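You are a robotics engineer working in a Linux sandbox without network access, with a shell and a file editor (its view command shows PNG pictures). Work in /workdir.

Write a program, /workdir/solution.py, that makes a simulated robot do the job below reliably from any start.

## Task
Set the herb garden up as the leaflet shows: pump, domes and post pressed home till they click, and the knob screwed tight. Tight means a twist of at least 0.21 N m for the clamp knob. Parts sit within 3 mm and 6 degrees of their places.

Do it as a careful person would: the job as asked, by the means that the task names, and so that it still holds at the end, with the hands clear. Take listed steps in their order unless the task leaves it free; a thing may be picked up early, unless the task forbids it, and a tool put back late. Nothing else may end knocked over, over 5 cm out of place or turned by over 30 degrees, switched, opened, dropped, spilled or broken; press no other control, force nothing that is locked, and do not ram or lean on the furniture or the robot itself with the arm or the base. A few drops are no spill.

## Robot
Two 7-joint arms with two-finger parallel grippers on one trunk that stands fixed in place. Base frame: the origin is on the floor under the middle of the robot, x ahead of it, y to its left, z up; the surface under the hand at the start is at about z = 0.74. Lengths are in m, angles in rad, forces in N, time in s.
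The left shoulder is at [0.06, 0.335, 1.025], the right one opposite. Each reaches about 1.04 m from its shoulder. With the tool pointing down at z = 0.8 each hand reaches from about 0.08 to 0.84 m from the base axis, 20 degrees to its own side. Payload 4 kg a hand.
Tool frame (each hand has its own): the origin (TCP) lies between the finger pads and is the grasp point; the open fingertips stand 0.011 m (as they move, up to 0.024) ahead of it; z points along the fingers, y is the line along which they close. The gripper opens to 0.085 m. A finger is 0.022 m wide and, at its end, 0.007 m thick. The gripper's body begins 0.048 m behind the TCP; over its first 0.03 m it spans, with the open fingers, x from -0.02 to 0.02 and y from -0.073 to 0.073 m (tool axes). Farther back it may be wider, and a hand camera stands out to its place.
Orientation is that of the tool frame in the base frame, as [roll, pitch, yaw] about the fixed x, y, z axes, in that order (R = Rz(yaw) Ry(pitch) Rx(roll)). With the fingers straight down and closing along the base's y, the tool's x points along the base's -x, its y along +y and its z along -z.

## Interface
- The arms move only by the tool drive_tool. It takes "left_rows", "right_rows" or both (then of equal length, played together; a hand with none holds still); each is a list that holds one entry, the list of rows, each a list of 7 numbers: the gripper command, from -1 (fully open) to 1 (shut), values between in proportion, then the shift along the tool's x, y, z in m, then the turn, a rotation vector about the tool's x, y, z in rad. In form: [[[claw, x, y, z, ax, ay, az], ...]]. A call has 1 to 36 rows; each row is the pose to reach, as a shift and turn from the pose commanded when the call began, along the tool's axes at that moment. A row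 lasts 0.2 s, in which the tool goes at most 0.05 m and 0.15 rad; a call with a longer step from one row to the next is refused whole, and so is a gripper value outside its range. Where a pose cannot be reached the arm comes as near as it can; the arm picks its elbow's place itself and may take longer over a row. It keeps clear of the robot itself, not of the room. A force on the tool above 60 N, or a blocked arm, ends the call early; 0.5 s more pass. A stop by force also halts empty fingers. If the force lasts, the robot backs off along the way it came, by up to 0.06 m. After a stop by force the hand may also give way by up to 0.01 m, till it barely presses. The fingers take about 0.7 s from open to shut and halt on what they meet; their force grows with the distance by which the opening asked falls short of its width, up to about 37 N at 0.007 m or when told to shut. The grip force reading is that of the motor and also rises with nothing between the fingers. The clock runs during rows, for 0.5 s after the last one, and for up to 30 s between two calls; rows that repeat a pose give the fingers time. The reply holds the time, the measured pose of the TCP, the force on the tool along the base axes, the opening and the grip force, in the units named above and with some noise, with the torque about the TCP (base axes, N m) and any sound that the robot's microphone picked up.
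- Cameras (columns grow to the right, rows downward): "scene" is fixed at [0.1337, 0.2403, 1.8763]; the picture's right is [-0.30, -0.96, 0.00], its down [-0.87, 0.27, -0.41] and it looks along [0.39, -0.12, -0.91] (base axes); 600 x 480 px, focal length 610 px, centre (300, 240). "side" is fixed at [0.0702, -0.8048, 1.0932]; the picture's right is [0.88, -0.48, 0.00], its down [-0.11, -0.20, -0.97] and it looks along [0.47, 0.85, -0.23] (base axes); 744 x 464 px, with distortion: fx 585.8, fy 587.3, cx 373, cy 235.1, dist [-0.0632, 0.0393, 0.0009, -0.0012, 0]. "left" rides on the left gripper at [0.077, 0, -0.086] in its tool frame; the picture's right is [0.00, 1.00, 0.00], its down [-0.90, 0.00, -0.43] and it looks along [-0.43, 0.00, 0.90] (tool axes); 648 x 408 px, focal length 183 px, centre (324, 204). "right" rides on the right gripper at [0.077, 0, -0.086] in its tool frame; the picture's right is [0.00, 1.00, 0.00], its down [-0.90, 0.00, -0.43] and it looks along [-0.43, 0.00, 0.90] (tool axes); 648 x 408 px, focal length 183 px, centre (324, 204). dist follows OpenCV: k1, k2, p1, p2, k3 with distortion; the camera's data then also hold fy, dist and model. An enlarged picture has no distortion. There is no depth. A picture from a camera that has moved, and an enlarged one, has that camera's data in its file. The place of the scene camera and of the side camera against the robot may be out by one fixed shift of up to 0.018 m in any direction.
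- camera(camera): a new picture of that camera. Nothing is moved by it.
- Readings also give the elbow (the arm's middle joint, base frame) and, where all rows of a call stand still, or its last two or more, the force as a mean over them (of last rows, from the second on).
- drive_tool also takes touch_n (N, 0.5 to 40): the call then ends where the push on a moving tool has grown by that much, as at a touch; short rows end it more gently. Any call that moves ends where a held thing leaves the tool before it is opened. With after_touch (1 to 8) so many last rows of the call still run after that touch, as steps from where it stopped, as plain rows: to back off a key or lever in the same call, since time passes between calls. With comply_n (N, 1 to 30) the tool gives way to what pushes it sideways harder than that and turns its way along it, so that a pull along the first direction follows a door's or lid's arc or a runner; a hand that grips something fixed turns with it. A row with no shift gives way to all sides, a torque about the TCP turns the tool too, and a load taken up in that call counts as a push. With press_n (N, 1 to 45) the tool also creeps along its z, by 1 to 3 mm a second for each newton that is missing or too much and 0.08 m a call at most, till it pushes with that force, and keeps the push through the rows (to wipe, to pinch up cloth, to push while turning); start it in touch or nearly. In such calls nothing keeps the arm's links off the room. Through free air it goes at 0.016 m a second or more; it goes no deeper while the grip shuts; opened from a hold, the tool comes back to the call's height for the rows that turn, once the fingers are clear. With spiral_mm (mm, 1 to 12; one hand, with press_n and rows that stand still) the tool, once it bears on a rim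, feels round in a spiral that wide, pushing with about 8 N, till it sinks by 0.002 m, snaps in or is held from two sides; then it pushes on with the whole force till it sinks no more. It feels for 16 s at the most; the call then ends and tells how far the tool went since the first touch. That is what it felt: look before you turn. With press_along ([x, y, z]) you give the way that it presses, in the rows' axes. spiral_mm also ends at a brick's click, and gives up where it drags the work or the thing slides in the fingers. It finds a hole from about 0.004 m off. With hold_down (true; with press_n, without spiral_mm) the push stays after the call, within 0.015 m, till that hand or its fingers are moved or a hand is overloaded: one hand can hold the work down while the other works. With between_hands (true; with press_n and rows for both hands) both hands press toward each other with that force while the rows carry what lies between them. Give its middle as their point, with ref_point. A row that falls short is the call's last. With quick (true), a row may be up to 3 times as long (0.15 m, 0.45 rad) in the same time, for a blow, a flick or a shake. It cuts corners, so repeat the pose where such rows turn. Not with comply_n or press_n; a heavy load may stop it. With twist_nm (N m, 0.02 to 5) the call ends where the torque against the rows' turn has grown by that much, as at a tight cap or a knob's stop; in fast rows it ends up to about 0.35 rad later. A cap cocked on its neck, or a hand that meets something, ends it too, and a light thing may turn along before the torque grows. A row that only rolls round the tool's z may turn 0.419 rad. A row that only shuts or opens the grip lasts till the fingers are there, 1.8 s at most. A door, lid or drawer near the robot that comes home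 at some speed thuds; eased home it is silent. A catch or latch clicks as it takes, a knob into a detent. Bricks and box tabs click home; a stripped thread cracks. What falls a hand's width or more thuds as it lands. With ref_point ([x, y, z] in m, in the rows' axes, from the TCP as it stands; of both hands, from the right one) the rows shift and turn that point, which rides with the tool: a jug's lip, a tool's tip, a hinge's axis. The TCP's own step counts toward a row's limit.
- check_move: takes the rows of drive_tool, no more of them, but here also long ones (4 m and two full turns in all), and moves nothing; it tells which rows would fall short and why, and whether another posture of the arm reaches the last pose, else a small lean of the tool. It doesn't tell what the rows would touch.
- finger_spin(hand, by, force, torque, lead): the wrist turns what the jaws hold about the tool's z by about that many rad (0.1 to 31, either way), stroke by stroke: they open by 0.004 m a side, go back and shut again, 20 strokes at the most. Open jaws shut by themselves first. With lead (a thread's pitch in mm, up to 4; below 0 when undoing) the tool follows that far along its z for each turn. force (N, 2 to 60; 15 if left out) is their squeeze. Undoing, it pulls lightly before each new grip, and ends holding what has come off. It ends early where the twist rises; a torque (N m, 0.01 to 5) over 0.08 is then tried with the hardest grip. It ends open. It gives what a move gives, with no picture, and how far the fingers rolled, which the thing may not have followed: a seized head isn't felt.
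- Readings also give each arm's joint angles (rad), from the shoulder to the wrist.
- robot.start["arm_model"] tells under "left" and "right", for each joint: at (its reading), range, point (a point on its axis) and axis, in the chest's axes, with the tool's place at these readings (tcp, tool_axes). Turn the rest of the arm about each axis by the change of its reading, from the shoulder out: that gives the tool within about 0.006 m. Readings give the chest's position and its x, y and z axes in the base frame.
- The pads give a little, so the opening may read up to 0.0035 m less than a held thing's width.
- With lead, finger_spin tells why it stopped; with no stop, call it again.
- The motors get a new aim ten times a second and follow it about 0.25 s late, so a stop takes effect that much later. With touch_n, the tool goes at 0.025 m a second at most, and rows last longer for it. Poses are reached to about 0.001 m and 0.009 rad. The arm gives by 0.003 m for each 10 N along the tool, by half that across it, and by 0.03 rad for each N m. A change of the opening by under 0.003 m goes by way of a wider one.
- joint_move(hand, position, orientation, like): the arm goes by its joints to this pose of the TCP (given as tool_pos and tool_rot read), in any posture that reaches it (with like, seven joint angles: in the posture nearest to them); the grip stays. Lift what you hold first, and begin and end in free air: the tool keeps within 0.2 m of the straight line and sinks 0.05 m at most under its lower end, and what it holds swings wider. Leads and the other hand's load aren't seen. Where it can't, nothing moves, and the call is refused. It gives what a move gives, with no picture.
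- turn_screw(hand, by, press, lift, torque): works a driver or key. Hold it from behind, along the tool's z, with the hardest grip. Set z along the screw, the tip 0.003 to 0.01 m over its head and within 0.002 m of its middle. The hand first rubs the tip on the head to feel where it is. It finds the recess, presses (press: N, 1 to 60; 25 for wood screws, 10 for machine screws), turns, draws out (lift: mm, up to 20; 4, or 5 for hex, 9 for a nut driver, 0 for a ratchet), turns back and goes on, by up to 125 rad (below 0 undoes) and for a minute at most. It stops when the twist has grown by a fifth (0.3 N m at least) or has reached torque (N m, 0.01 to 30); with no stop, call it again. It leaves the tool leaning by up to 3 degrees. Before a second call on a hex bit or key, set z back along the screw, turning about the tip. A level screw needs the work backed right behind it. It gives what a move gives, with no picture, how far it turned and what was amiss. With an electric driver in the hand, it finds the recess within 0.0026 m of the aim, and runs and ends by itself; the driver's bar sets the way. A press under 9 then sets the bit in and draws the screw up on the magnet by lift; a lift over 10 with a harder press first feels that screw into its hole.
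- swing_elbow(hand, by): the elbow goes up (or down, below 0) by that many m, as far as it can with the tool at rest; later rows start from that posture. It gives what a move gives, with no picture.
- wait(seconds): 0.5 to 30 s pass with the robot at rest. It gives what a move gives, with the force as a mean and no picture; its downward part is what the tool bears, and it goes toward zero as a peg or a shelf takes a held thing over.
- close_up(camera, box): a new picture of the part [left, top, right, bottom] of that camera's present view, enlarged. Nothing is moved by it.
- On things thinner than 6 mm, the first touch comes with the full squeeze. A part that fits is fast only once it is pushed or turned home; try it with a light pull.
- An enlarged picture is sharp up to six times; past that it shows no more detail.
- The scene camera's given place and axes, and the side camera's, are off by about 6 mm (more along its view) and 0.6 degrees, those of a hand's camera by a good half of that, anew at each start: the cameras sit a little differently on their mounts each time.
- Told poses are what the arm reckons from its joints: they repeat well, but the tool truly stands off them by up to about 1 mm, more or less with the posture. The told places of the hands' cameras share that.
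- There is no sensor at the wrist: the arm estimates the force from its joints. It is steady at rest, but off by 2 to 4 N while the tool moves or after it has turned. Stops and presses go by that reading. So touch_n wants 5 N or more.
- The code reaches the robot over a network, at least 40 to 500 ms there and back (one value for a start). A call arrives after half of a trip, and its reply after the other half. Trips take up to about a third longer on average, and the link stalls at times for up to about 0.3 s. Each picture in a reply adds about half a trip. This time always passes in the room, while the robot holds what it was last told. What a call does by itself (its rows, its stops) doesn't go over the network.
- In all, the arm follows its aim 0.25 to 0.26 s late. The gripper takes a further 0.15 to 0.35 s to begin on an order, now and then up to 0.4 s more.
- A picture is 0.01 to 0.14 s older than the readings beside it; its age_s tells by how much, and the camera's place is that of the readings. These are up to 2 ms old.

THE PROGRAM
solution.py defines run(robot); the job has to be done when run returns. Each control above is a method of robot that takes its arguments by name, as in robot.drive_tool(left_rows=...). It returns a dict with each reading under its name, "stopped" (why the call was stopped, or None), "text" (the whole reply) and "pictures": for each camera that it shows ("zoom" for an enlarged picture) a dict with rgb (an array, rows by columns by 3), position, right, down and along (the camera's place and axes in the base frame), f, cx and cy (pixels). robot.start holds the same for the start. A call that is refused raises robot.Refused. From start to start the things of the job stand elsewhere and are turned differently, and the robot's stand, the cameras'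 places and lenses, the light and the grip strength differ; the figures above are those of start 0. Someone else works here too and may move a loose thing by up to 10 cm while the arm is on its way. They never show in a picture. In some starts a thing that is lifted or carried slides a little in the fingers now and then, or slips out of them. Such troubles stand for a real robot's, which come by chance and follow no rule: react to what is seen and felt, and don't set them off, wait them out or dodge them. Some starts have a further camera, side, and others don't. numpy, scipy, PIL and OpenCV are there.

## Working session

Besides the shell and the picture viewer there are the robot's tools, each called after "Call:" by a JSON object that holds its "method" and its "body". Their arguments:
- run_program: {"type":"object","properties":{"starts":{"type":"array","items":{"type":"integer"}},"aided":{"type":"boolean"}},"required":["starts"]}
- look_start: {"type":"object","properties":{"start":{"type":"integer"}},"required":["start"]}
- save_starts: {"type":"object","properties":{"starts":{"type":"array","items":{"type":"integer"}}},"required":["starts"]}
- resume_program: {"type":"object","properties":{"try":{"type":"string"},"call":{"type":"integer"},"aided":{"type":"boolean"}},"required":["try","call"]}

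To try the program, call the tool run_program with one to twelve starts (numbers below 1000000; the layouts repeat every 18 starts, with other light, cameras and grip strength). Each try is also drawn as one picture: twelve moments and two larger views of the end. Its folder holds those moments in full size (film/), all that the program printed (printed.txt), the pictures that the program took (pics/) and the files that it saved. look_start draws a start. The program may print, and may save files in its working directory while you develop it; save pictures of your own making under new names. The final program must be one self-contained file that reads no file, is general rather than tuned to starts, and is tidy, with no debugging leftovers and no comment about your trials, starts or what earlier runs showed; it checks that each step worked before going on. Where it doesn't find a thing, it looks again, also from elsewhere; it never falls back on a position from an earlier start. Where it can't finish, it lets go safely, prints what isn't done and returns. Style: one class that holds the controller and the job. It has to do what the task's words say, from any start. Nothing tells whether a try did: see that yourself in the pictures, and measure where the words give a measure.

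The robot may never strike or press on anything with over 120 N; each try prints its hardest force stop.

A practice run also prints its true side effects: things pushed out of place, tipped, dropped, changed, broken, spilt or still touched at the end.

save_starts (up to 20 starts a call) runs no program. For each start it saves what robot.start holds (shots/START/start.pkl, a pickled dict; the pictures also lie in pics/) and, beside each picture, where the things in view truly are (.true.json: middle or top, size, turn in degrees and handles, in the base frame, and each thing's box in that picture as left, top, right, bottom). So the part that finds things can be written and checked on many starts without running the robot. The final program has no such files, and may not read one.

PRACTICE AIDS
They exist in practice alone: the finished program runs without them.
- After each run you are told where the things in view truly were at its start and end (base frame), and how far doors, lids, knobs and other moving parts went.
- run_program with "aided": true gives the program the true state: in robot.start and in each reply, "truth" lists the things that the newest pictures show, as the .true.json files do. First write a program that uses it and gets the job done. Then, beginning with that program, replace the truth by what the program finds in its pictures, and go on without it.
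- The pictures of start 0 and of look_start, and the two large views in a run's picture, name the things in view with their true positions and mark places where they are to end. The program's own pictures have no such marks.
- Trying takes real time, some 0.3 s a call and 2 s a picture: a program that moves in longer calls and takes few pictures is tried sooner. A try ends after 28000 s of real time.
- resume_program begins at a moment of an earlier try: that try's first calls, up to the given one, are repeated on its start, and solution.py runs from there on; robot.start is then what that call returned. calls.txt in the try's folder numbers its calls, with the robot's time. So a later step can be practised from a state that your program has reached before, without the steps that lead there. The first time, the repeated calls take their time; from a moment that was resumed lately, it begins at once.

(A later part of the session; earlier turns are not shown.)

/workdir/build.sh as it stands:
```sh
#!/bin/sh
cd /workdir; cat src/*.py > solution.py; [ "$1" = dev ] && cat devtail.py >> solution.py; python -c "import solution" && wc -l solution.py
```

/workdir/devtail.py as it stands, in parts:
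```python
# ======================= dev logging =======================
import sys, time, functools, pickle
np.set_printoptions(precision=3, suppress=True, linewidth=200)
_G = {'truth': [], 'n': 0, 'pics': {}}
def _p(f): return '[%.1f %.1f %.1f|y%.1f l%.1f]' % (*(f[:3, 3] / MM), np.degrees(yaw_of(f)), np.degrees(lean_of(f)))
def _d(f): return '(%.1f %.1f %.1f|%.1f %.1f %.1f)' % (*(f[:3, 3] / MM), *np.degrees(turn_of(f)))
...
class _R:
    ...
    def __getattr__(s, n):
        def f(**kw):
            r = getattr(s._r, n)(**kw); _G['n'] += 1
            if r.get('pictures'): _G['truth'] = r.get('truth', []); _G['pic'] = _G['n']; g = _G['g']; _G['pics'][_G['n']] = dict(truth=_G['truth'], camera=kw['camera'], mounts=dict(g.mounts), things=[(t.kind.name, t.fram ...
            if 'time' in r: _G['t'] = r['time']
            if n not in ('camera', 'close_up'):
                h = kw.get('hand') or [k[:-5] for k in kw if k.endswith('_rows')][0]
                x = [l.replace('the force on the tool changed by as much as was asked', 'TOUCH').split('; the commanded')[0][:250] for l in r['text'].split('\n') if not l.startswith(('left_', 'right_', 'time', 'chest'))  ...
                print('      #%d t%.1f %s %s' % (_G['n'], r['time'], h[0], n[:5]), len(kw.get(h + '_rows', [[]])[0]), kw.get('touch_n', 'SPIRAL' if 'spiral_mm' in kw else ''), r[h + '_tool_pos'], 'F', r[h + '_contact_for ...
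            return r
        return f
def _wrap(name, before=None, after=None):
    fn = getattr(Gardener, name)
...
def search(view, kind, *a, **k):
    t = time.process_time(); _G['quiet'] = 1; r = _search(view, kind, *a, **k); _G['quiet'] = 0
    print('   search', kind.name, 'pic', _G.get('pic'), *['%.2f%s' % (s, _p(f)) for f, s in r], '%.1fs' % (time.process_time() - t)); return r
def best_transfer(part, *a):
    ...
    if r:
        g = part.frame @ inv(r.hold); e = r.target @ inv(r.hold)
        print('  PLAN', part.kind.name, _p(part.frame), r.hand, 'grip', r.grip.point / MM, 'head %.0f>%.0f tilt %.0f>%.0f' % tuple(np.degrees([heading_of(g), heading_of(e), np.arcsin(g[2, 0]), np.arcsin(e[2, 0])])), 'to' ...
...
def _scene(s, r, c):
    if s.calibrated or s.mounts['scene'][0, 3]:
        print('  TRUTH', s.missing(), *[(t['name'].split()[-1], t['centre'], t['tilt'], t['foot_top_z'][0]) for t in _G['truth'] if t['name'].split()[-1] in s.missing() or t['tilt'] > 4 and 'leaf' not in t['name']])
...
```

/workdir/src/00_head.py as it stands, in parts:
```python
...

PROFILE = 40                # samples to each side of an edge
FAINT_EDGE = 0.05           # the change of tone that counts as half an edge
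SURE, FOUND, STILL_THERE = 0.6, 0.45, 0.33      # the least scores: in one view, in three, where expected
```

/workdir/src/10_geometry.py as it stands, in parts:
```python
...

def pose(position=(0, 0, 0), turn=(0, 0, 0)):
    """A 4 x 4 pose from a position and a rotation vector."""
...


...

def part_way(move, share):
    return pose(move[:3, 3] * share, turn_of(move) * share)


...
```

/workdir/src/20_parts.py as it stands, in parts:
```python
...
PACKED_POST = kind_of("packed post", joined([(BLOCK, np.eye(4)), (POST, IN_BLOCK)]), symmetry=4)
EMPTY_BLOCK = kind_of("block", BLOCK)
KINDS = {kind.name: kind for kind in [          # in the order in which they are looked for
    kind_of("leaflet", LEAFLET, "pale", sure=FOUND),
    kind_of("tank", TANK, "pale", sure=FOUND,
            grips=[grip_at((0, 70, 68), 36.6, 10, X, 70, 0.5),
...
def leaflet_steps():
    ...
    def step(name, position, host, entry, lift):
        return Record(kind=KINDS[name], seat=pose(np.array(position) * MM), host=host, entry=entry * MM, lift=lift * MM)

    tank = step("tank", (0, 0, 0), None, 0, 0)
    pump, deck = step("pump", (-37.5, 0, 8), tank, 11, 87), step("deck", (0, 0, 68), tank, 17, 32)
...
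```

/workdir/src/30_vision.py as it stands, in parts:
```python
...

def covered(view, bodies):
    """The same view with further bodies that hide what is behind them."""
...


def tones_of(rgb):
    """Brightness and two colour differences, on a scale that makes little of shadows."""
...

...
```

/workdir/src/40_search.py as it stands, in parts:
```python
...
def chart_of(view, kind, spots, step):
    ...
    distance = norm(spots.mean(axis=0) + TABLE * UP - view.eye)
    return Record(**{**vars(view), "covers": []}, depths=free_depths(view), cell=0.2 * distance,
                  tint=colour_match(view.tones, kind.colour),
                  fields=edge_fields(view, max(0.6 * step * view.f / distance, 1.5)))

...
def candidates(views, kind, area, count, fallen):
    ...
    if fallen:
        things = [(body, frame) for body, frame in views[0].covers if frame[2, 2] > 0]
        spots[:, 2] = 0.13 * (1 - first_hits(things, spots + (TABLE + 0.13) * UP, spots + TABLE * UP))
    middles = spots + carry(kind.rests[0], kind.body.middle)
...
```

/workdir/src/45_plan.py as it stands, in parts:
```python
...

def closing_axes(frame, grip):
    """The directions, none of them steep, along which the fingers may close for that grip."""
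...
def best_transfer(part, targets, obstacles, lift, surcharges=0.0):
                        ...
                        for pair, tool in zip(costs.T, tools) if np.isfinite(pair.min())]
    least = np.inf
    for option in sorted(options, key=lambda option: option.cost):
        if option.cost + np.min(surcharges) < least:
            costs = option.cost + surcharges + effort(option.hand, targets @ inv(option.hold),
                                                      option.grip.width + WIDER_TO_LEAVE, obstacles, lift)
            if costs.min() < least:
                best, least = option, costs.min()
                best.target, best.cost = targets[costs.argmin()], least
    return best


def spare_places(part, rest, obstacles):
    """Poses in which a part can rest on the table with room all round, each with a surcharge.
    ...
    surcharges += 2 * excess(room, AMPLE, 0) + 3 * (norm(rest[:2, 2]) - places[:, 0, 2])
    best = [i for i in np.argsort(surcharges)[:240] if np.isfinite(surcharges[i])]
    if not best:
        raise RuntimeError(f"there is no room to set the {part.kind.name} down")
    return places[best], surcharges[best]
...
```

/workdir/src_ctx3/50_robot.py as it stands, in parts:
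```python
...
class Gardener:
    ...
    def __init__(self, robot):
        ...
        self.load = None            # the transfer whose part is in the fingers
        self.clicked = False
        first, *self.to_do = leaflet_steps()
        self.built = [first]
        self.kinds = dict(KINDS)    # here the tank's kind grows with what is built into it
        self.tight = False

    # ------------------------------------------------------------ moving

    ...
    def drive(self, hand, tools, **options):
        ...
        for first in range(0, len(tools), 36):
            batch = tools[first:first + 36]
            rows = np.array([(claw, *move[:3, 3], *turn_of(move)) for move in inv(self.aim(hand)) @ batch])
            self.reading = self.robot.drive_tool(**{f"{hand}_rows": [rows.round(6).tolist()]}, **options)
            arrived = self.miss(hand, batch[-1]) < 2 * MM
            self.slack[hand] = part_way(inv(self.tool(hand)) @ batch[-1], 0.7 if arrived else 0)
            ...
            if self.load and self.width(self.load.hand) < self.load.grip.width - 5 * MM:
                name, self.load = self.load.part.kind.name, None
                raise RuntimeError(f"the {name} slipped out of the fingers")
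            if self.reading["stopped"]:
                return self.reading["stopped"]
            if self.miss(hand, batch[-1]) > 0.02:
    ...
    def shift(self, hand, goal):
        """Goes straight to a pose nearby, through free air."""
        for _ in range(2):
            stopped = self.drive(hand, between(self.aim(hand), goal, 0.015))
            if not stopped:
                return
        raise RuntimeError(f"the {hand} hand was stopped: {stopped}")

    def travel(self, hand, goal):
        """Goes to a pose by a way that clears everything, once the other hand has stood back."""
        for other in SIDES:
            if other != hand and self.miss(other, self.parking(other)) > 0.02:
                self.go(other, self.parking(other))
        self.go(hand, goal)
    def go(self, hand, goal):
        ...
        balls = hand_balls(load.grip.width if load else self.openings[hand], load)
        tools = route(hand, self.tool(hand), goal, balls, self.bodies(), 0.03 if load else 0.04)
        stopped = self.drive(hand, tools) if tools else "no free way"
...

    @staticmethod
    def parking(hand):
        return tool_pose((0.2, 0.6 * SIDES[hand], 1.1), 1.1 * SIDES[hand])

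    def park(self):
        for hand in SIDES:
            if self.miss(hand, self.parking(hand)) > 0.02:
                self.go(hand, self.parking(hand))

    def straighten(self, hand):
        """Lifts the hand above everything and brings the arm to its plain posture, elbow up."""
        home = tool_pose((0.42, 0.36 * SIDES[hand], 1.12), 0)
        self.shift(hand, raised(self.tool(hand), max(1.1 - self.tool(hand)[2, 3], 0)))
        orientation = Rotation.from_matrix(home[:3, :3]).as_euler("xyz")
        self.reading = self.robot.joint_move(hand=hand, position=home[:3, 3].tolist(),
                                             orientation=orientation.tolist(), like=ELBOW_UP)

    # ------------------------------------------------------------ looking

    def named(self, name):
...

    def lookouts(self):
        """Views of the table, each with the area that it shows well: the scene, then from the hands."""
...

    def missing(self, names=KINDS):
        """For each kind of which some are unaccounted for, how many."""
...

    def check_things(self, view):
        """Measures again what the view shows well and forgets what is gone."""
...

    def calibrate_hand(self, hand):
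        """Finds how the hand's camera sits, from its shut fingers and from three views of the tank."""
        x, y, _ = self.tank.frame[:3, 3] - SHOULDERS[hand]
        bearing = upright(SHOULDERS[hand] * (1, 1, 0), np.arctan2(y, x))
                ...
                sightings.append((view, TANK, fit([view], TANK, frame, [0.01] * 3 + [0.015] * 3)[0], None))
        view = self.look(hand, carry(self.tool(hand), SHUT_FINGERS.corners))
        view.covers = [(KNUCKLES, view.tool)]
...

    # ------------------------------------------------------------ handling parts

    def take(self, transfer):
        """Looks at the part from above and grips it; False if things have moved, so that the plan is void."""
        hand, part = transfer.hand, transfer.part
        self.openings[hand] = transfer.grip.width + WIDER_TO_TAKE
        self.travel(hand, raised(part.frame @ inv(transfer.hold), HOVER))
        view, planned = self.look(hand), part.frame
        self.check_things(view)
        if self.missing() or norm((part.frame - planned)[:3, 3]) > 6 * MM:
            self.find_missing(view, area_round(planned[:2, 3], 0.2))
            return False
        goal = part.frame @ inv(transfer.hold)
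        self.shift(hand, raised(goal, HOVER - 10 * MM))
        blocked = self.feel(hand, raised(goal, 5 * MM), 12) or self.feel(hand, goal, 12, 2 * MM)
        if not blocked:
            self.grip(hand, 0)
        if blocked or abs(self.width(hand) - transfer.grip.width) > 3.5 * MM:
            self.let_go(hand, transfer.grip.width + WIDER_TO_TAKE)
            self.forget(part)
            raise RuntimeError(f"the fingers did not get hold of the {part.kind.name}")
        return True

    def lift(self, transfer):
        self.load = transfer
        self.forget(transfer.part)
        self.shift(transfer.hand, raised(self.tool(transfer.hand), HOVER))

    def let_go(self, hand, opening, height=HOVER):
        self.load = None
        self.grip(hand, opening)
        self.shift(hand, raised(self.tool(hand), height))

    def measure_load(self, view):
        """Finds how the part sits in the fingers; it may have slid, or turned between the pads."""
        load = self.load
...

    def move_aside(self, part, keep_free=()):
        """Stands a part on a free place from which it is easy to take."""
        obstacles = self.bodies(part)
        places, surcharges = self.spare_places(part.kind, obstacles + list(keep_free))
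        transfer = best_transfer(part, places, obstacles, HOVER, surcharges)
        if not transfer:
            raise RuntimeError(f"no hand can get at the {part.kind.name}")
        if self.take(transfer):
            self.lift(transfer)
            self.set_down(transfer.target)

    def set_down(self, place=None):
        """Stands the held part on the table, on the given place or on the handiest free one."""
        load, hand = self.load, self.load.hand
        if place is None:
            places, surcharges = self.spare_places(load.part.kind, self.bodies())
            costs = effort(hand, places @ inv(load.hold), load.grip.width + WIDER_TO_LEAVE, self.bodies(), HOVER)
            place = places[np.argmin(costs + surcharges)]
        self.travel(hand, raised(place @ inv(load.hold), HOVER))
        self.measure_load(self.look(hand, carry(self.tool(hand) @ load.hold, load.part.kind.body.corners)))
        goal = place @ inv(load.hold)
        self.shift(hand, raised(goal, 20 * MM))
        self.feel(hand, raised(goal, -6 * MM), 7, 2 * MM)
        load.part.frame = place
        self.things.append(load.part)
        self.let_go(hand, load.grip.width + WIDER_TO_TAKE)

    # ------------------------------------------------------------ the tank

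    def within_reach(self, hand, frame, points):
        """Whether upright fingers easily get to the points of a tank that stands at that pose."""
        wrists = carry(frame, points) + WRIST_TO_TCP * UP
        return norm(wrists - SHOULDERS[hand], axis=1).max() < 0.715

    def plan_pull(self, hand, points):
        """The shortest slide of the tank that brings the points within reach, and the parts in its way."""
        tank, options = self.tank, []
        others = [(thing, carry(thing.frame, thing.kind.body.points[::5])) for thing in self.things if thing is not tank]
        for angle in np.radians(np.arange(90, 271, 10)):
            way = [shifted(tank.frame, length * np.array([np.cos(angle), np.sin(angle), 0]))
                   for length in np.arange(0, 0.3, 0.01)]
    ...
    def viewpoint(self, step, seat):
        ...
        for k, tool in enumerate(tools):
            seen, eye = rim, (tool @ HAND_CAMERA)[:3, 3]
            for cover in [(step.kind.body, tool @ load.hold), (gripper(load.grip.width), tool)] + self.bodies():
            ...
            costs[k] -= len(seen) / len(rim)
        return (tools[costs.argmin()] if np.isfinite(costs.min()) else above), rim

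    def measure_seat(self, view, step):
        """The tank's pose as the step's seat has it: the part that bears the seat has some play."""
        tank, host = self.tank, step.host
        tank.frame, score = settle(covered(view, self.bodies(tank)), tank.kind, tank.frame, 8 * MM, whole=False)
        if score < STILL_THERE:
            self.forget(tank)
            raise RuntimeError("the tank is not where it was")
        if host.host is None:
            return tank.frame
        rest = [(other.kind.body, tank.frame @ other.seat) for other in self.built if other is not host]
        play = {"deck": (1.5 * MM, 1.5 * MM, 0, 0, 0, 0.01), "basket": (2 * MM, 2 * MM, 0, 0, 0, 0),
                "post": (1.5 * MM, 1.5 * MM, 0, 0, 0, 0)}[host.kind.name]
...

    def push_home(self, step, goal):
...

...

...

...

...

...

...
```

```bash
cd /workdir && cat > /tmp/e2.py <<'E'
import sys; sys.path.insert(0,'/workdir/tools')
from ed import F
with F('src/10_geometry.py') as f:
    f.rep('''def part_way''','''def over(tool, height):
    """The tool moved upward, but square to the line along which its fingers close."""
    way = UP - tool[:3, Y] * tool[2, Y]
    return shifted(tool, height * way / way[2])


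def part_way''')
with F('src/45_plan.py') as f:
    f.span('def closing_axes','    least = np.inf','''def closing_ways(frame, grip):
    """The lines along which the fingers may close for that grip, each with the pose that the part then takes.

    A lying part can be taken aslant: it rolls into line with the pads.
    """
    if abs(frame[2, 2]) > 0.9:
        ways = [(frame, copy[:3, grip.axis or X]) for copy in turned(frame, ROUND if grip.axis is None else 2)]
    else:
        level = np.cross(UP, frame[:3, 2]) / norm(frame[:2, 2]) @ frame[:3, :3]
        axis = level if grip.axis is None else np.eye(3)[grip.axis]
        rolled = [frame @ pose(turn=(0, 0, roll)) for roll in np.radians([0, -12, 12, -24, 24])]
        ways = [(copy, sign * copy[:3, :3] @ axis) for copy, sign in product(rolled, (1, -1))]
    return [(copy, line) for copy, line in ways if abs(line[2]) < 0.6]


def grasps(part, grip):
    """The ways to take a part by that grip, each with a cost that grows as the pads' hold gets slighter."""
    floor = carry(part.frame, part.kind.body.corners)[:, 2].min() + 1.5 * MM
    tips = np.vstack([gripper(grip.width + extra).corners for extra in (0, WIDER_TO_LEAVE)])
    balls = hand_balls(grip.width + WIDER_TO_LEAVE)
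    palm, found = balls[balls[:, 2] < -0.04], []
    for (frame, (x, y, z)), tilt in product(closing_ways(part.frame, grip), TILTS):
        tool = tool_pose(carry(frame, grip.point), np.arctan2(x, -y), tilt, -np.arcsin(z))
        sine, _, cosine = tool[:3, :3].T @ frame[:3, 2] * (1, 1, -1)
        lean = np.arccos(np.clip(cosine, -1, 1))
        aside, depth = 0, 10 * MM
        if cosine > 0.3:
            aside = np.clip(11 * MM - (grip.below - 4 * MM * cosine) / (abs(sine) + 1e-6), 0, 6 * MM)
            depth = np.clip((grip.below - (11 * MM - aside) * abs(sine)) / cosine, 2 * MM, 14 * MM)
        tool = tool @ pose((aside * np.sign(sine), 0, depth - fingertip(grip.width)))
        too_low = max(floor - carry(tool, tips)[:, 2].min(), 0)
        tool = over(tool, too_low)
        if lean <= grip.lean and clearances(palm, tool, [(part.kind.body, frame)])[0, 1] > 2 * MM:
            cost = grip.cost + 25 * z ** 2 + 100 * too_low + lean ** 2 * 24 * MM / grip.below
            found.append(Record(part=part, grip=grip, grasp=inv(part.frame) @ tool, hold=inv(tool) @ frame, cost=cost))
    return found


def best_transfer(part, targets, obstacles, lift, surcharges=0.0):
    """The cheapest hand, grasp and target with which to bring a part to one of the target poses."""
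    options, best = [], None
    for grip in part.kind.grips:
        ways = grasps(part, grip)
        tools = np.reshape([part.frame @ way.grasp for way in ways], (-1, 4, 4))
        openings = grip.width + np.array([WIDER_TO_TAKE, WIDER_TO_LEAVE])
        for hand in SIDES:
            costs = np.transpose([effort(hand, tools, opening, obstacles, HOVER) for opening in openings]) + (0, 2)
            options += [changed(way, hand=hand, opening=openings[pair.argmin()], cost=way.cost + pair.min())
                        for way, pair in zip(ways, costs) if np.isfinite(pair.min())]
''')
    f.span('    least = np.inf','def spare_places','''    for option in sorted(options, key=lambda option: option.cost):
        if best and option.cost + np.min(surcharges) >= best.cost:
            break
        tools, opening = targets @ inv(option.hold), option.grip.width + WIDER_TO_LEAVE
        costs = option.cost + surcharges + effort(option.hand, tools, opening, obstacles, lift)
        if costs.min() < (best.cost if best else np.inf):
            best = changed(option, target=targets[costs.argmin()], cost=costs.min())
    return best


''')
    f.rep('''    best = [i for i in np.argsort(surcharges)[:240] if np.isfinite(surcharges[i])]
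    if not best:
''','''    best = (12 * np.argsort(surcharges.reshape(-1, 12), axis=0)[:40:2] + np.arange(12)).ravel()
    best = best[np.isfinite(surcharges[best])]
    if not len(best):
''')
with F('src/00_head.py') as f:
    f.rep('HOVER = ','TILTS = np.radians([-50, -37, -25, -12, 0, 12, 25, 37, 50, 65])\nHOVER = ')
with F('src/10_geometry.py') as f:
    f.rep('def pose(','''def changed(record, **fields):
    return Record(**{**vars(record), **fields})


def pose(''')
with F('src/30_vision.py') as f:
    f.span('def covered','def tones_of','''def covered(views, bodies):
    """The same views with further bodies that hide what is behind them."""
    return [changed(view, covers=view.covers + bodies) for view in views]


''')
with F('src/40_search.py') as f:
    f.rep('''Record(**{**vars(view), "covers": []}, depths=free_depths(view), cell=0.2 * distance,
                  tint=colour_match(view.tones, kind.colour),
                  fields''','''changed(view, covers=[], depths=free_depths(view), cell=0.2 * distance,
                   tint=colour_match(view.tones, kind.colour),
                   fields''')
    f.rep('''        things = [(body, frame) for body, frame in views[0].covers if frame[2, 2] > 0]
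        spots[:, 2] = 0.13 * (1 - first_hits(things,''','''        spots[:, 2] = 0.13 * (1 - first_hits(views[0].covers,''')
E
python /tmp/e2.py && cat > tools/test_right.py <<'E'
import sys; sys.path.insert(0,'/workdir')
from dev import *
import time
steps=leaflet_steps(); tank=upright((0.56,0.05,TABLE),-1.2); body=joined([(s.kind.body,s.seat) for s in steps[:12]])
for name in sys.argv[1:]:
  k=KINDS[name]
  for ri in range(1,min(len(k.rests),3)):
    for spot in ((0.5,-0.2,0),(0.36,-0.26,0),(0.8,0.1,0),(0.86,-0.1,0)):
        out=[]; t=time.time()
        for yaw in (range(0,360,90) if abs(k.rests[ri][2,2])<.99 else [0]):
            part=Record(kind=k,frame=upright(spot,np.radians(yaw))@k.rests[ri])
            for j in (0,1):
                P,S=spare_places(part,k.rests[j],[]); r=best_transfer(part,P,[],HOVER,S) if j or name!='post' else best_transfer(part,turned(tank@steps[12].seat,4),[(body,tank)],steps[12].lift)
                if r: break
            if r:
                g=part.frame@r.grasp; e=r.target@inv(r.hold)
                out.append('%s%.0f z%.0f b%.0f %.0f>%.0f'%('UL'[j],r.cost,r.grip.point[2]/MM,*np.degrees([np.arcsin(g[2,1]),np.arcsin(g[2,0]),np.arcsin(e[2,0])])))
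            else: out.append('NONE')
        print(name,ri,spot[0],'|'.join(out))
E
python tools/test_right.py plug basket dome post
```

```text
plug 1 0.5 U3 z40 b0 -37>53|U3 z40 b0 37>-53|U3 z40 b0 50>-40|U3 z40 b0 -37>53
plug 1 0.36 U3 z40 b0 -37>53|U3 z40 b0 37>-53|U3 z40 b0 50>-40|U3 z40 b0 -37>53
plug 1 0.8 L5 z40 b0 25>25|U5 z40 b-12 36>-53|U2 z40 b0 50>-40|U6 z40 b12 49>-40
plug 1 0.86 L7 z40 b0 37>37|U13 z53 b-24 33>-53|U2 z53 b0 65>-25|U10 z40 b24 33>-53
plug 2 0.5 L10 z40 b0 -37>53
plug 2 0.36 L10 z40 b0 -37>53
plug 2 0.8 NONE
plug 2 0.86 NONE
basket 1 0.5 U3 z45 b0 -37>36|U1 z45 b0 -50>23|U1 z45 b0 -50>23|U1 z45 b0 -50>23
basket 1 0.36 U1 z45 b0 -50>23|U1 z45 b0 -50>23|U1 z45 b0 -50>23|U1 z45 b0 -50>23
basket 1 0.8 U8 z38 b11 12>85|U3 z45 b11 -49>23|U1 z45 b0 -50>23|U6 z45 b-23 -45>22
basket 1 0.86 L6 z38 b0 37>37|U10 z38 b23 11>84|U1 z45 b0 65>-8|U8 z38 b23 23>-47
basket 2 0.5 L9 z38 b0 -37>66
basket 2 0.36 L9 z38 b0 -37>66
basket 2 0.8 NONE
basket 2 0.86 NONE
dome 1 0.5 U3 z17 b0 -37>53|U2 z17 b0 -50>40|U2 z17 b0 50>-40|U2 z17 b0 -50>40
dome 1 0.36 U2 z17 b0 -50>40|U2 z17 b0 -50>40|U2 z17 b0 50>-40|U2 z17 b0 -50>40
dome 1 0.8 L9 z17 b0 12>12|U4 z17 b-12 49>-40|U2 z17 b0 65>-25|U4 z17 b12 49>-40
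dome 1 0.86 L10 z17 b0 25>25|L11 z17 b24 0>0|U1 z17 b0 65>-25|U8 z17 b24 44>-40
dome 2 0.5 L15 z17 b0 -37>50
dome 2 0.36 L15 z17 b0 -37>50
dome 2 0.8 NONE
dome 2 0.86 NONE
post 1 0.5 U3 z158 b0 -25>65|U3 z158 b0 25>-65|U2 z158 b0 50>-40|U3 z158 b0 -37>53
post 1 0.36 U3 z158 b0 -37>53|U3 z158 b0 -37>53|U2 z158 b0 50>-40|U3 z158 b0 -37>53
post 1 0.8 L10 z158 b0 25>25|U4 z158 b12 -49>40|U3 z158 b0 25>-65|U4 z158 b-12 -49>40
post 1 0.86 L12 z158 b0 37>37|U10 z158 b24 -44>40|U2 z158 b0 50>-40|U10 z158 b-24 -44>40
post 2 0.5 U4 z158 b0 -25>72|U3 z158 b0 25>-72|U3 z158 b0 50>-47|U3 z158 b0 -37>60
post 2 0.36 U3 z158 b0 -37>60|U3 z158 b0 -37>60|U3 z158 b0 50>-47|U3 z158 b0 -37>60
post 2 0.8 L12 z158 b12 24>32|U4 z158 b12 -49>47|U3 z158 b0 25>-72|U4 z158 b-12 -49>47
post 2 0.86 L15 z158 b-12 36>44|U10 z158 b24 -44>48|U2 z158 b0 50>-47|U10 z158 b-24 -44>48
```

```bash
cd /workdir && cat > /tmp/e3.py <<'E'
import sys; sys.path.insert(0,'/workdir/tools')
from ed import F
with F('src/20_parts.py') as f:
    f.rep('''EMPTY_BLOCK = kind_of("block", BLOCK)
''','''EMPTY_BLOCK = kind_of("block", BLOCK)
STANDING_LEAFLET = kind_of("leaflet", LEAFLET, "pale", sure=FOUND)
''')
    f.rep('''    kind_of("leaflet", LEAFLET, "pale", sure=FOUND),
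''','')
with F('src/00_head.py') as f:
    f.rep('''
PROFILE =''','''PATIENCE = 16               # the moves, failed ones included, that one step of the leaflet may take

PROFILE =''')
with F('src/50_robot.py') as f:
    f.rep('''        self.clicked = False
        first,''','''        self.last_seen = None       # where a part was when it went astray
        self.stuck = set(SIDES)     # the arms that need a fresh posture
        self.clicked = False
        first,''')
    f.rep('''                name, self.load = self.load.part.kind.name, None
                raise RuntimeError(f"the {name} slipped out of the fingers")
''','''                name, self.load = self.load.part.kind.name, None
                self.last_seen = (self.last_seen + self.tool(hand)[:3, 3]) / 2
                raise RuntimeError(f"the {name} slipped out of the fingers")
''')
    f.rep('''            batch = tools[first:first + 36]
''','''            batch = tools[first:first + 36]
            if self.load:
                self.last_seen = self.tool(self.load.hand)[:3, 3]
''')
    f.rep('''                return
        raise RuntimeError(f"the {hand} hand was stopped: {stopped}")''','''                return
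        self.stuck.add(hand)
        raise RuntimeError(f"the {hand} hand was stopped: {stopped}")''')
    f.span('        tools = route(hand','    @staticmethod','''        for _ in range(2):
            tools = route(hand, self.tool(hand), goal, balls, self.bodies(), 0.03 if load else 0.04)
            stopped = self.drive(hand, tools) if tools else "no free way"
            if not stopped:
                return
            if "left the tool" not in stopped:
                break
        self.stuck.add(hand)
        raise RuntimeError(f"the {hand} hand did not get through: {stopped}")

''')
    f.span('    def straighten','    # ------------------------------------------------------------ looking','''    def straighten(self, hand):
        """Lifts the hand above everything and brings the arm to its plain posture, elbow up."""
        home = tool_pose((0.42, 0.36 * SIDES[hand], 1.12), 0)
        self.drive(hand, between(self.aim(hand), raised(self.tool(hand), max(1.1 - self.tool(hand)[2, 3], 0)), 0.02))
        orientation = Rotation.from_matrix(home[:3, :3]).as_euler("xyz")
        self.stuck.discard(hand)
        self.reading = self.robot.joint_move(hand=hand, position=home[:3, 3].tolist(),
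                                             orientation=orientation.tolist(), like=ELBOW_UP)

''')
    f.span('    def lookouts','    def missing','''    @staticmethod
    def nearer_hand(point):
        return min(SIDES, key=lambda hand: norm(point - SHOULDERS[hand]))

    def look_round(self, hand, points, margin):
        """Views of the points from one side, from the front and from the other side."""
        x, y, _ = points.mean(axis=0) - SHOULDERS[hand]
        bearing = upright(SHOULDERS[hand] * (1, 1, 0), np.arctan2(y, x))
        radius = np.clip(np.hypot(x, y) - 0.1, 0.25, 0.58)
        for side in (SIDES[hand], 0, -SIDES[hand]):
            self.travel(hand, bearing @ tool_pose((radius, 0.07 * side, 1.05), 1.3 * side, 0 if side else radius))
            yield self.look(hand, points, margin)

''')
    f.span('    def check_things','    def calibrate_hand','''    def check_things(self, view, wanted=None):
        """Measures again the wanted part and whatever else the view shows well; forgets what is gone."""
        for thing in [thing for thing in self.things if thing.kind.grips]:
            views = covered([view], self.bodies(thing))
            sharp = norm(thing.frame[:3, 3] - view.eye) / view.f < 1.8 * MM
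            if thing is wanted or sharp and colour_share(views, thing.kind, thing.frame)[1] > 0.75:
                thing.frame, score = settle(views, thing.kind, thing.frame, 12 * MM, whole=False)
                if score < STILL_THERE:
                    self.forget(thing)
                    self.last_seen = thing.frame[:3, 3]

    def find(self, views, kind, area, count=1):
        """Notes the parts of a kind that show clearly: in one view if they stand, in several however they lie."""
        fallen = len(views) > 1
        if kind.name == "post":
            block = self.named("block")
            for frame, score in search(covered(views, self.bodies(*block)), PACKED_POST, area):
                post_score = settle(covered(views, [(BLOCK, frame)]), kind, frame @ IN_BLOCK, 3 * MM, whole=False)[1]
                if min(score, post_score) > (FOUND if fallen else SURE):
                    self.forget(*block)
                    self.things += [Record(kind=EMPTY_BLOCK, frame=frame), Record(kind=kind, frame=frame @ IN_BLOCK)]
                    return
        if fallen or kind.name != "post":
            for frame, score in search(covered(views, self.bodies()), kind, area, count, fallen):
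                if score > (FOUND if fallen else kind.sure):
                    self.things.append(Record(kind=kind, frame=frame))

    def find_missing(self, views, area, names=KINDS):
        for name, count in self.missing(names).items():
            self.find(views, self.kinds[name], area, count)

    def find_on_seat(self, views):
        """Looks whether the part that went astray has come to rest on a seat of its kind."""
        for step in self.next_steps():
            if step.kind.name in self.missing() and self.named("tank"):
                seat = self.tank.frame @ step.seat
                frame, score = settle(covered(views, self.bodies()), step.kind, seat, 6 * MM, False, loose=True)
                if score > SURE and not step.kind.clicks and stands(frame) and norm((frame - seat)[:3, 3]) < 4 * MM:
                    self.note_built(step)
                elif score > SURE:
                    self.things.append(Record(kind=step.kind, frame=frame))

    def survey(self, names=KINDS):
        """Accounts for every part: from the scene camera, else by looking round one likely spot after another."""
        if not self.missing(names):
            return
        scene = make_view(self.scene_picture(), self.mounts["scene"])
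        self.check_things(scene)
        self.find_missing([scene], WORK_AREA, names)
        hints = [(0, spot) for spot in grid(WORK_AREA + 0.11, 0.21)]
        hints += [] if self.last_seen is None else [(FOUND, self.last_seen)]
        for kind in map(self.kinds.get, self.missing(names)):
            hints += [(score, carry(frame, kind.body.middle))
                      for frame, score in search(covered([scene], self.bodies()), kind, WORK_AREA, 3, fallen=True)]
        while hints and self.missing(names):
            spot = max(hints, key=lambda hint: hint[0])[1]
            hints = [hint for hint in hints if norm((hint[1] - spot)[:2]) > 0.1]
            area, hand = area_round(spot, 0.13), self.nearer_hand(spot)
            self.openings[hand] = WIDEST
            views = list(self.look_round(hand, np.array(list(product(*area, (TABLE, TABLE + 0.08)))), 5))
            self.check_things(views[1])
            self.find_on_seat(views)
            self.find_missing(views, area, names)
        if self.missing(names):
            raise RuntimeError("not found: " + ", ".join(self.missing(names)))

''')
    f.span('''        x, y, _ = self.tank.frame[:3, 3] - SHOULDERS[hand]''','''        view = self.look(hand, carry(self.tool(hand), SHUT''','''        self.openings[hand], sightings = 0, []
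        for view in self.look_round(hand, carry(self.tank.frame, TANK.corners), 30):
            for frame, score in search([view], self.tank.kind, area_round(self.tank.frame[:3, 3], 0.09)):
                if score > FOUND:
                    self.tank.frame = frame
                    sightings.append((view, TANK, fit([view], TANK, frame, [0.01] * 3 + [0.015] * 3)[0], None))
''')
    f.span('''        for hand in SIDES:
            self.straighten(hand)''','''    # ------------------------------------------------------------ handling parts''','''        view = make_view(self.scene_picture())
        for kind in (STANDING_LEAFLET, KINDS["tank"]):
            self.find([view], kind, WORK_AREA)
        self.survey(["tank"])
        for hand in SIDES:
            self.calibrate_hand(hand)
        picture = self.scene_picture()
        view = make_view(picture)
        for frame, score in search([view], self.tank.kind, area_round(self.tank.frame[:3, 3], 0.09)):
            if score > STILL_THERE:
                sight = pose(frame[:3, 3], turn_of(view.frame))
                seen, _ = fit([view], TANK, frame, [0.015, 0.015, 0.04] + [0.01] * 3, sight, 1.2 * MM)
                self.mounts["scene"] = solve_mount([(view, TANK, seen, self.tank.frame)])[0]
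        self.things, self.calibrated = [self.tank], True
        view = make_view(picture, self.mounts["scene"])
        self.find([view], STANDING_LEAFLET, WORK_AREA)
        self.find_missing([view], WORK_AREA)

''')
    f.span('    def take','    def measure_load','''    def take(self, transfer):
        """Looks at the part from above and grips it; False if things have moved, so that the plan is void."""
        hand, part = transfer.hand, transfer.part
        self.openings[hand] = transfer.opening
        self.travel(hand, over(part.frame @ transfer.grasp, HOVER))
        view, planned = self.look(hand), part.frame
        self.check_things(view, part)
        if self.missing() or norm((part.frame - planned)[:3, 3]) > 6 * MM:
            self.find_missing([view], area_round(planned[:3, 3], 0.2))
            return False
        goal = part.frame @ transfer.grasp
        self.shift(hand, over(goal, HOVER - 10 * MM))
        blocked = self.feel(hand, over(goal, 5 * MM), 12) or self.feel(hand, goal, 12, 2 * MM)
        if not blocked:
            self.grip(hand, 0)
        if blocked or abs(self.width(hand) - transfer.grip.width) > 3.5 * MM:
            self.forget(part)
            self.last_seen = goal[:3, 3]
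            self.let_go(hand, transfer.opening)
            raise RuntimeError(f"the fingers did not get hold of the {part.kind.name}")
        return True

    def lift(self, transfer):
        self.load = transfer
        self.forget(transfer.part)
        self.shift(transfer.hand, raised(self.tool(transfer.hand), HOVER))

    def let_go(self, hand, opening, height=HOVER):
        self.load = None
        self.grip(hand, opening)
        self.shift(hand, raised(self.tool(hand), height))

''')
    f.span('    def spare_places','    # ------------------------------------------------------------ the tank','''    def move_aside(self, part, keep_free=()):
        """Stands a part on a free place or, failing that, lays it there; False if no hand can get at it."""
        obstacles = self.bodies(part)
        for rest in steady_rests(part.kind):
            places, surcharges = spare_places(part, rest, obstacles + list(keep_free))
            transfer = best_transfer(part, places, obstacles, HOVER, surcharges)
            if transfer:
                if self.take(transfer):
                    self.lift(transfer)
                    self.set_down(transfer.target)
                return True
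        return False

    def make_room(self, part):
        """Moves the nearest loose part out of the way of the hand that is to take this one."""
        middle = carry(part.frame, part.kind.body.middle)
        loose = [thing for thing in self.things if thing.kind.grips and thing is not part and thing is not self.tank]
        gaps = [distance_to(thing.kind.body, thing.frame, [middle])[0] for thing in loose]
        if not any(self.move_aside(loose[i], [(ELBOW_ROOM, pose(middle))]) for i in np.argsort(gaps) if gaps[i] < 0.1):
            self.forget(part)
            self.last_seen = middle
            raise RuntimeError(f"no hand can get at the {part.kind.name}")

    def unload(self):
        """Puts the held part on the handiest free place."""
        load, obstacles = self.load, self.bodies()
        spare = [spare_places(load.part, rest, obstacles) for rest in steady_rests(load.part.kind)]
        if load.part.kind.name == "post":
            spare = [(turned(block.frame @ IN_BLOCK, 4), 0) for block in self.named("block")] + spare
        for places, surcharges in spare:
            costs = effort(load.hand, places @ inv(load.hold), load.grip.width + WIDER_TO_LEAVE, obstacles, HOVER)
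            if np.isfinite(costs.min()):
                self.set_down(places[np.argmin(costs + surcharges)])
                return
        raise RuntimeError(f"there is no place to set the {load.part.kind.name} down")

    def set_down(self, place):
        load, hand = self.load, self.load.hand
        self.travel(hand, raised(place @ inv(load.hold), HOVER))
        self.measure_load(self.look(hand, carry(self.tool(hand) @ load.hold, load.part.kind.body.corners)))
        goal = place @ inv(load.hold)
        self.shift(hand, raised(goal, 35 * MM))
        self.feel(hand, raised(goal, -6 * MM), 7, 2 * MM)
        load.part.frame = place
        self.things.append(load.part)
        self.let_go(hand, load.grip.width + WIDER_TO_TAKE)

''')
    f.rep('self.let_go(hand, transfer.grip.width + WIDER_TO_TAKE)\n            self.check_things(self.look(hand))','self.let_go(hand, transfer.opening)\n            self.check_things(self.look(hand), tank)')
    f.span('''            seen, eye = rim,''','''        return (tools[costs.argmin()]''','''            covers = [(step.kind.body, tool @ load.hold), (gripper(load.grip.width), tool)] + self.bodies()
            costs[k] -= in_sight(rim, covers, (tool @ HAND_CAMERA)[:3, 3]).mean()
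''')
    f.span('    def measure_seat','    def push_home','''    def measure_seat(self, view, step):
        """The tank's pose as the step's seat has it: the part that bears the seat has some play."""
        tank, host = self.tank, step.host
        views = covered([view], [(step.kind.body, view.tool @ self.load.hold)] + self.bodies(tank))
        tank.frame, score = settle(views, tank.kind, tank.frame, 8 * MM, whole=False)
        if score < STILL_THERE:
            return None
        if host.host is None:
            return tank.frame
        rest = [(other.kind.body, tank.frame @ other.seat) for other in self.built if other is not host]
        play = (2 * MM, 2 * MM, 0, 0, 0, 0.01 if host.kind.name == "deck" else 0)
        frame, score = fit(covered(views, rest), host.kind.body, tank.frame @ host.seat, play)
        return frame @ inv(host.seat) if score > STILL_THERE else tank.frame

    def find_tank_again(self):
        """Looks for the tank from the scene camera, with the part still in the hand."""
        tank, view = self.tank, make_view(self.scene_picture(), self.mounts["scene"])
        for frame, score in search(covered([view], self.bodies(tank)), tank.kind, area_round(tank.frame[:3, 3], 0.2)):
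            if score > FOUND:
                tank.frame = frame

''')
    f.span('''        for _ in range(3):
            tool, rim''','    def advance','''        for _ in range(4):
            tool, rim = self.viewpoint(step, seat)
            self.travel(hand, tool)
            view = self.look(hand, np.vstack([rim, carry(tool @ load.hold, step.kind.body.corners)]), margin=30)
            self.measure_load(view)
            tank = self.measure_seat(view, step)
            if tank is None:
                self.find_tank_again()
                continue
            goal = tank @ seat @ inv(load.hold)
            self.shift(hand, raised(goal, step.lift))
            if self.push_home(step, goal):
                self.let_go(hand, load.grip.width + WIDER_TO_LEAVE, max(step.lift, 0.04))
                return tank @ seat
            self.shift(hand, raised(goal, step.lift))
        raise RuntimeError(f"the {step.kind.name} does not go onto its seat")

    def check_seated(self, hand, step, place):
        """Makes sure by sight that a part which gives no click has stayed where it was left."""
        view = self.look(hand, carry(place, step.kind.body.corners), margin=25)
        spread = (1.5 * MM, 1.5 * MM, 3 * MM, 0.06, 0.06, 0.03)
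        if fit(covered([view], self.bodies()), step.kind.body, place, spread)[1] < FOUND:
            raise RuntimeError(f"the {step.kind.name} does not sit as it should")

    def note_built(self, step):
        self.to_do = [other for other in self.to_do if other is not step]
        self.built.append(step)
        closed = any(other.kind.name == "deck" for other in self.built)
        body = joined([(other.kind.body, other.seat @ HANGING if other.kind.name == "hood" else other.seat)
                       for other in self.built])
        grips = KINDS["tank"].grips[:1 if closed else None]
        self.tank.kind = self.kinds["tank"] = kind_of("tank", body, grips=grips, sure=FOUND)

    def next_steps(self):
        """The leaflet's next step, for each seat that it has left."""
        return [step for step in self.to_do if step.kind is self.to_do[0].kind]

''')
    f.span('''        step = min((step for step in self.to_do''','    def tighten','''        step = min(self.next_steps(), key=lambda step: (tank.frame @ step.seat)[1, 3])
        part = min(self.named(name), key=lambda thing: (stands(thing.frame), thing.frame[1, 3]))
        seats, transfer = turned(tank.frame @ step.seat, part.kind.symmetry), None
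        if stands(part.frame) or name == "post":
            transfer = best_transfer(part, seats, self.bodies(part), step.lift)
        if not transfer:
            if not self.move_aside(part):
                self.make_room(part)
        elif self.take(transfer):
            self.lift(transfer)
            place = self.seat_load(step)
            if not step.kind.clicks:
                self.check_seated(transfer.hand, step, place)
            self.note_built(step)

''')
    f.rep('min(SIDES, key=lambda side: norm(knob[:3, 3] - SHOULDERS[side]))','self.nearer_hand(knob[:3, 3])')
    f.rep('settle(view, step.kind, knob','settle([view], step.kind, knob')
    f.rep('''        self.let_go(hand, self.openings[hand], 0.03)
''','''        self.let_go(hand, self.openings[hand], 0.03)
        if not self.tight:
            raise RuntimeError("the knob does not get tight")
''')
    f.span('    def run(self)','def run(robot)','''    def next_move(self):
        if self.stuck:
            self.straighten(min(self.stuck))
        elif self.load:
            self.unload()
        elif not self.calibrated:
            self.calibrate()
        elif self.to_do:
            self.advance()
        else:
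            self.tighten()

    def attempt(self, move):
        try:
            move()
        except (RuntimeError, self.robot.Refused) as setback:
            print("Setback:", setback)

    def run(self):
        moves = 0
        while not self.tight and moves < PATIENCE:
            progress = len(self.built)
            self.attempt(self.next_move)
            moves = 0 if len(self.built) > progress else moves + 1
        if self.load:
            self.attempt(self.unload)
        self.attempt(self.park)
        if self.tight:
            print("Done: all parts are home and the knob is tight.")
        else:
            print("Not done:", ", ".join([step.kind.name for step in self.to_do] + ["tightening the knob"]))


''')
with F('src/45_plan.py') as f:
    f.rep('def spare_places','''def steady_rests(kind):
    """The ways in which a part may be put on the table: standing, unless it is the post, or on its side."""
    return kind.rests[1 if kind.name == "post" else 0:2]


def spare_places''')
with F('devtail.py') as f:
    f.rep('np.degrees(lean_of(f))','np.degrees(np.arccos(np.clip(f[2, 2], -1, 1)))')
    f.rep("g = part.frame @ inv(r.hold)","g = part.frame @ r.grasp")
    f.rep("'%.2f%s' % (s, _p(f)) for f, s in r","'%.2f%s%s' % (s, _p(f), _true(kind.name, kind.body, f) if _G['g'].calibrated else '') for f, s in r")
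    f.rep("print('   search', kind.name, 'pic',","print('   search', kind.name, 'x%d' % len(view), 'pic',")
    f.rep("if s.calibrated or s.mounts['scene'][0, 3]:","if s.calibrated:")
    f.rep("""        def f(**kw):
""","""        def f(**kw):
            g = _G['g']
            if n == 'drive_tool' and g.load and _G.get('drop') and 'touch_n' not in kw and len(kw.get(g.load.hand + '_rows', [[]])[0]) > 5:
                _G['drop'] -= 1
                if not _G['drop']:
                    rows = kw[g.load.hand + '_rows'][0]; k = int(_RND.uniform(*_SHARE) * len(rows)); print('  INJECT', g.load.part.kind.name, k, len(rows))
                    op = 1 - 2 * (g.load.grip.width + 0.012) / WIDEST
                    s._r.drive_tool(**{g.load.hand + '_rows': [rows[:k] + [[op] + r[1:] for r in (rows[k:k + 4] + rows[-1:] * 4)[:4]]]}); _G['n'] += 1
                    for _ in range(2): s._r.drive_tool(**{g.load.hand + '_rows': [[[op] + [0] * 6]]}); _G['n'] += 1
                    kw = {g.load.hand + '_rows': [[[1] + [0] * 6]]}
""")
    f.rep("def run(robot):","""def _lift(s, t):
    n = t.part.kind.name
    if _DROPS.get(n, 0) > 0 and stands(t.part.frame) and _G.get('dropped') != len(s.built): _DROPS[n] -= 1; _G['drop'] = 2; _G['dropped'] = len(s.built)
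_wrap('lift', _lift)
def run(robot):
    global _RND; _RND = np.random.default_rng(int(robot.start['left_tool_pos'][0] * 1e4) + _SEED)""")
    f.rep("import sys, time","_DROPS = {}; _SHARE = (0.0, 0.4); _SEED = 0  #CONFIG\nimport sys, time")
E
python /tmp/e3.py; cat build.sh; grep -h -A6 "PUSH.*True" runs/017*/log.txt | grep -v "#" | grep fit | awk '{a[$2]=a[$2]" "$5} END{for(k in a) print k,a[k]}'
```

```text
#!/bin/sh
cd /workdir; cat src/*.py > solution.py; [ "$1" = dev ] && cat devtail.py >> solution.py; python -c "import solution" && wc -l solution.py
basket  0.82 0.85 0.89 0.86 0.88 0.86 0.85 0.86 0.90 0.87 0.85 0.88 0.87 0.84 0.84 0.84 0.89 0.92 0.89 0.89 0.88 0.86 0.85 0.85
pump  0.92 0.90 0.91 0.90 0.84 0.85 0.92 0.87
deck  0.89 0.78 0.83 0.87 0.77 0.91 0.81 0.83
knob  0.81 0.79 0.80 0.83 0.82
hood  0.90 0.58 0.57 0.64 0.81
dome  0.92 0.90 0.91 0.90 0.90 0.90 0.90 0.88 0.89 0.89 0.91 0.89 0.88 0.92 0.91 0.90 0.90 0.90
post  0.79 0.81 0.82 0.83 0.77
plug  0.86 0.90 0.79 0.88 0.78 0.73 0.72 0.86 0.82 0.85 0.80 0.79 0.84 0.84 0.86 0.84 0.78 0.80 0.81
```

```bash
cd /workdir && cat > /tmp/e4.py <<'E'
import sys; sys.path.insert(0,'/workdir/tools')
from ed import F
with F('src/20_parts.py') as f:
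    f.rep('''        return Record(kind=KINDS[name], seat=pose(np.array(position) * MM), host=host, entry=entry * MM, lift=lift * MM)
''','''        return Record(kind=KINDS[name], seat=pose(np.array(position) * MM), host=host, entry=entry * MM,
                      lift=lift * MM, sag=HANGING if name == "hood" else np.eye(4))
''')
with F('src/50_robot.py') as f:
    f.rep('''other.seat @ HANGING if other.kind.name == "hood" else other.seat)
                       for other in self.built])''','''other.seat @ other.sag) for other in self.built])''')
    f.rep('return tank @ seat\n','return tank @ seat @ step.sag\n')
    f.rep('seat = self.tank.frame @ step.seat\n','seat = self.tank.frame @ step.seat @ step.sag\n')
    f.rep('''        moves = 0
        while not self.tight and moves < PATIENCE:
            progress = len(self.built)
            self.attempt(self.next_move)
            moves = 0 if len(self.built) > progress else moves + 1
''','''        while not self.tight and self.patience > 0:
            self.patience -= 1
            self.attempt(self.next_move)
''')
    f.rep('''        self.built.append(step)
''','''        self.built.append(step)
        self.patience = PATIENCE
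''')
    f.rep('''        self.tight = False
''','''        self.tight = False
        self.patience = PATIENCE
''')
    f.rep('''            raise RuntimeError("not found''','''            self.patience -= PATIENCE // 2
            raise RuntimeError("not found''')
E
python /tmp/e4.py; cat > build.sh <<'E'
#!/bin/sh
# build.sh [dev ["_DROPS={...};_SHARE=(a,b);_SEED=n"]]
cd /workdir; cat src/*.py > solution.py; [ "$1" = dev ] && sed "s/  #CONFIG/; ${2:-pass}/" devtail.py >> solution.py; python -c "import solution" && wc -l solution.py
E
python -m pyflakes solution.py 2>/dev/null | head; ./build.sh dev "_DROPS={'plug':2,'basket':2,'post':1,'dome':1,'knob':1,'pump':1}"; python - <<'E'
import sys; sys.path.insert(0,'/workdir')
from dev import *
import time
for run,name in (('017_start3','post'),('017_start5','post'),('017_start6','plug'),('017_start8','plug')):
    R=Run(run); cs=[c for c in sorted(R.info) if R.info[c]['camera']=='scene']; c=cs[10] if run!='017_start8' else cs[15]
    P=[pic(R.files[c+k]) for k in range(5)]; p={**P[0],'rgb':np.vstack([np.hstack([P[1]['rgb'],P[3]['rgb']]),np.hstack([P[2]['rgb'],P[4]['rgb']])]),**{k:2*P[0][k] for k in('f','cx','cy')}}
    v=make_view(p,R.mounts['scene']); I=R.info[c]; B={**{k:K.body for k,K in KINDS.items()},'block':BLOCK,'leaflet':LEAFLET}; B['tank']=joined([(B[n],s) for n,s in I['built']])
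    v.covers=[(B[n],f) for n,f in I['things']]
    t=time.time()
    if name=='post':
        w=changed(v,covers=[(B[n],f) for n,f in I['things'] if n!='block'])
        for f,s in search([w],PACKED_POST,WORK_AREA): print(' packed',s,f[:3,3],settle(covered([v],[(BLOCK,f)]),KINDS['post'],f@IN_BLOCK,.003,False)[1])
    print(run,[(t['centre'],t['tilt']) for t in I['truth'] if name in t['name']],[(round(s,2),carry(f,KINDS[name].body.middle).round(3),f[2,2].round(2)) for f,s in search([v],KINDS[name],WORK_AREA,3,True)],time.time()-t)
E
```

```text
1574 solution.py
017_start3 [([0.797, 0.27, 0.847], 0)] [(0.72, array([0.612, 0.363, 0.77 ]), np.float64(0.0)), (0.71, array([0.613, 0.346, 0.787]), np.float64(-0.24)), (0.68, array([0.611, 0.372, 0.787]), np.float64(-0.24))] 101.75970697402954
 packed 0.5031159018835561 [0.7129 0.2588 0.74  ] 0.6594015368449241
017_start5 [([0.764, 0.263, 0.767], 104)] [(0.91, array([0.796, 0.267, 0.758]), np.float64(-0.12)), (0.89, array([0.764, 0.263, 0.779]), np.float64(-0.36)), (0.87, array([0.771, 0.264, 0.79 ]), np.float64(-0.47))] 133.71224856376648
017_start6 [([0.472, -0.159, 0.769], 0), ([0.351, -0.256, 0.757], 90), ([0.651, -0.117, 0.769], 0)] [(0.93, array([ 0.35 , -0.258,  0.756]), np.float64(0.0)), (0.8, array([0.631, 0.101, 0.863]), np.float64(1.0)), (0.76, array([0.635, 0.029, 0.863]), np.float64(1.0))] 3.263453483581543
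017_start8 [([0.626, 0.108, 0.817], 0), ([0.745, 0.048, 0.769], 0), ([0.587, -0.129, 0.757], 90)] [(0.92, array([ 0.586, -0.128,  0.756]), np.float64(0.0)), (0.88, array([0.636, 0.256, 0.863]), np.float64(1.0)), (0.86, array([0.637, 0.184, 0.863]), np.float64(1.0))] 2.604104518890381
```

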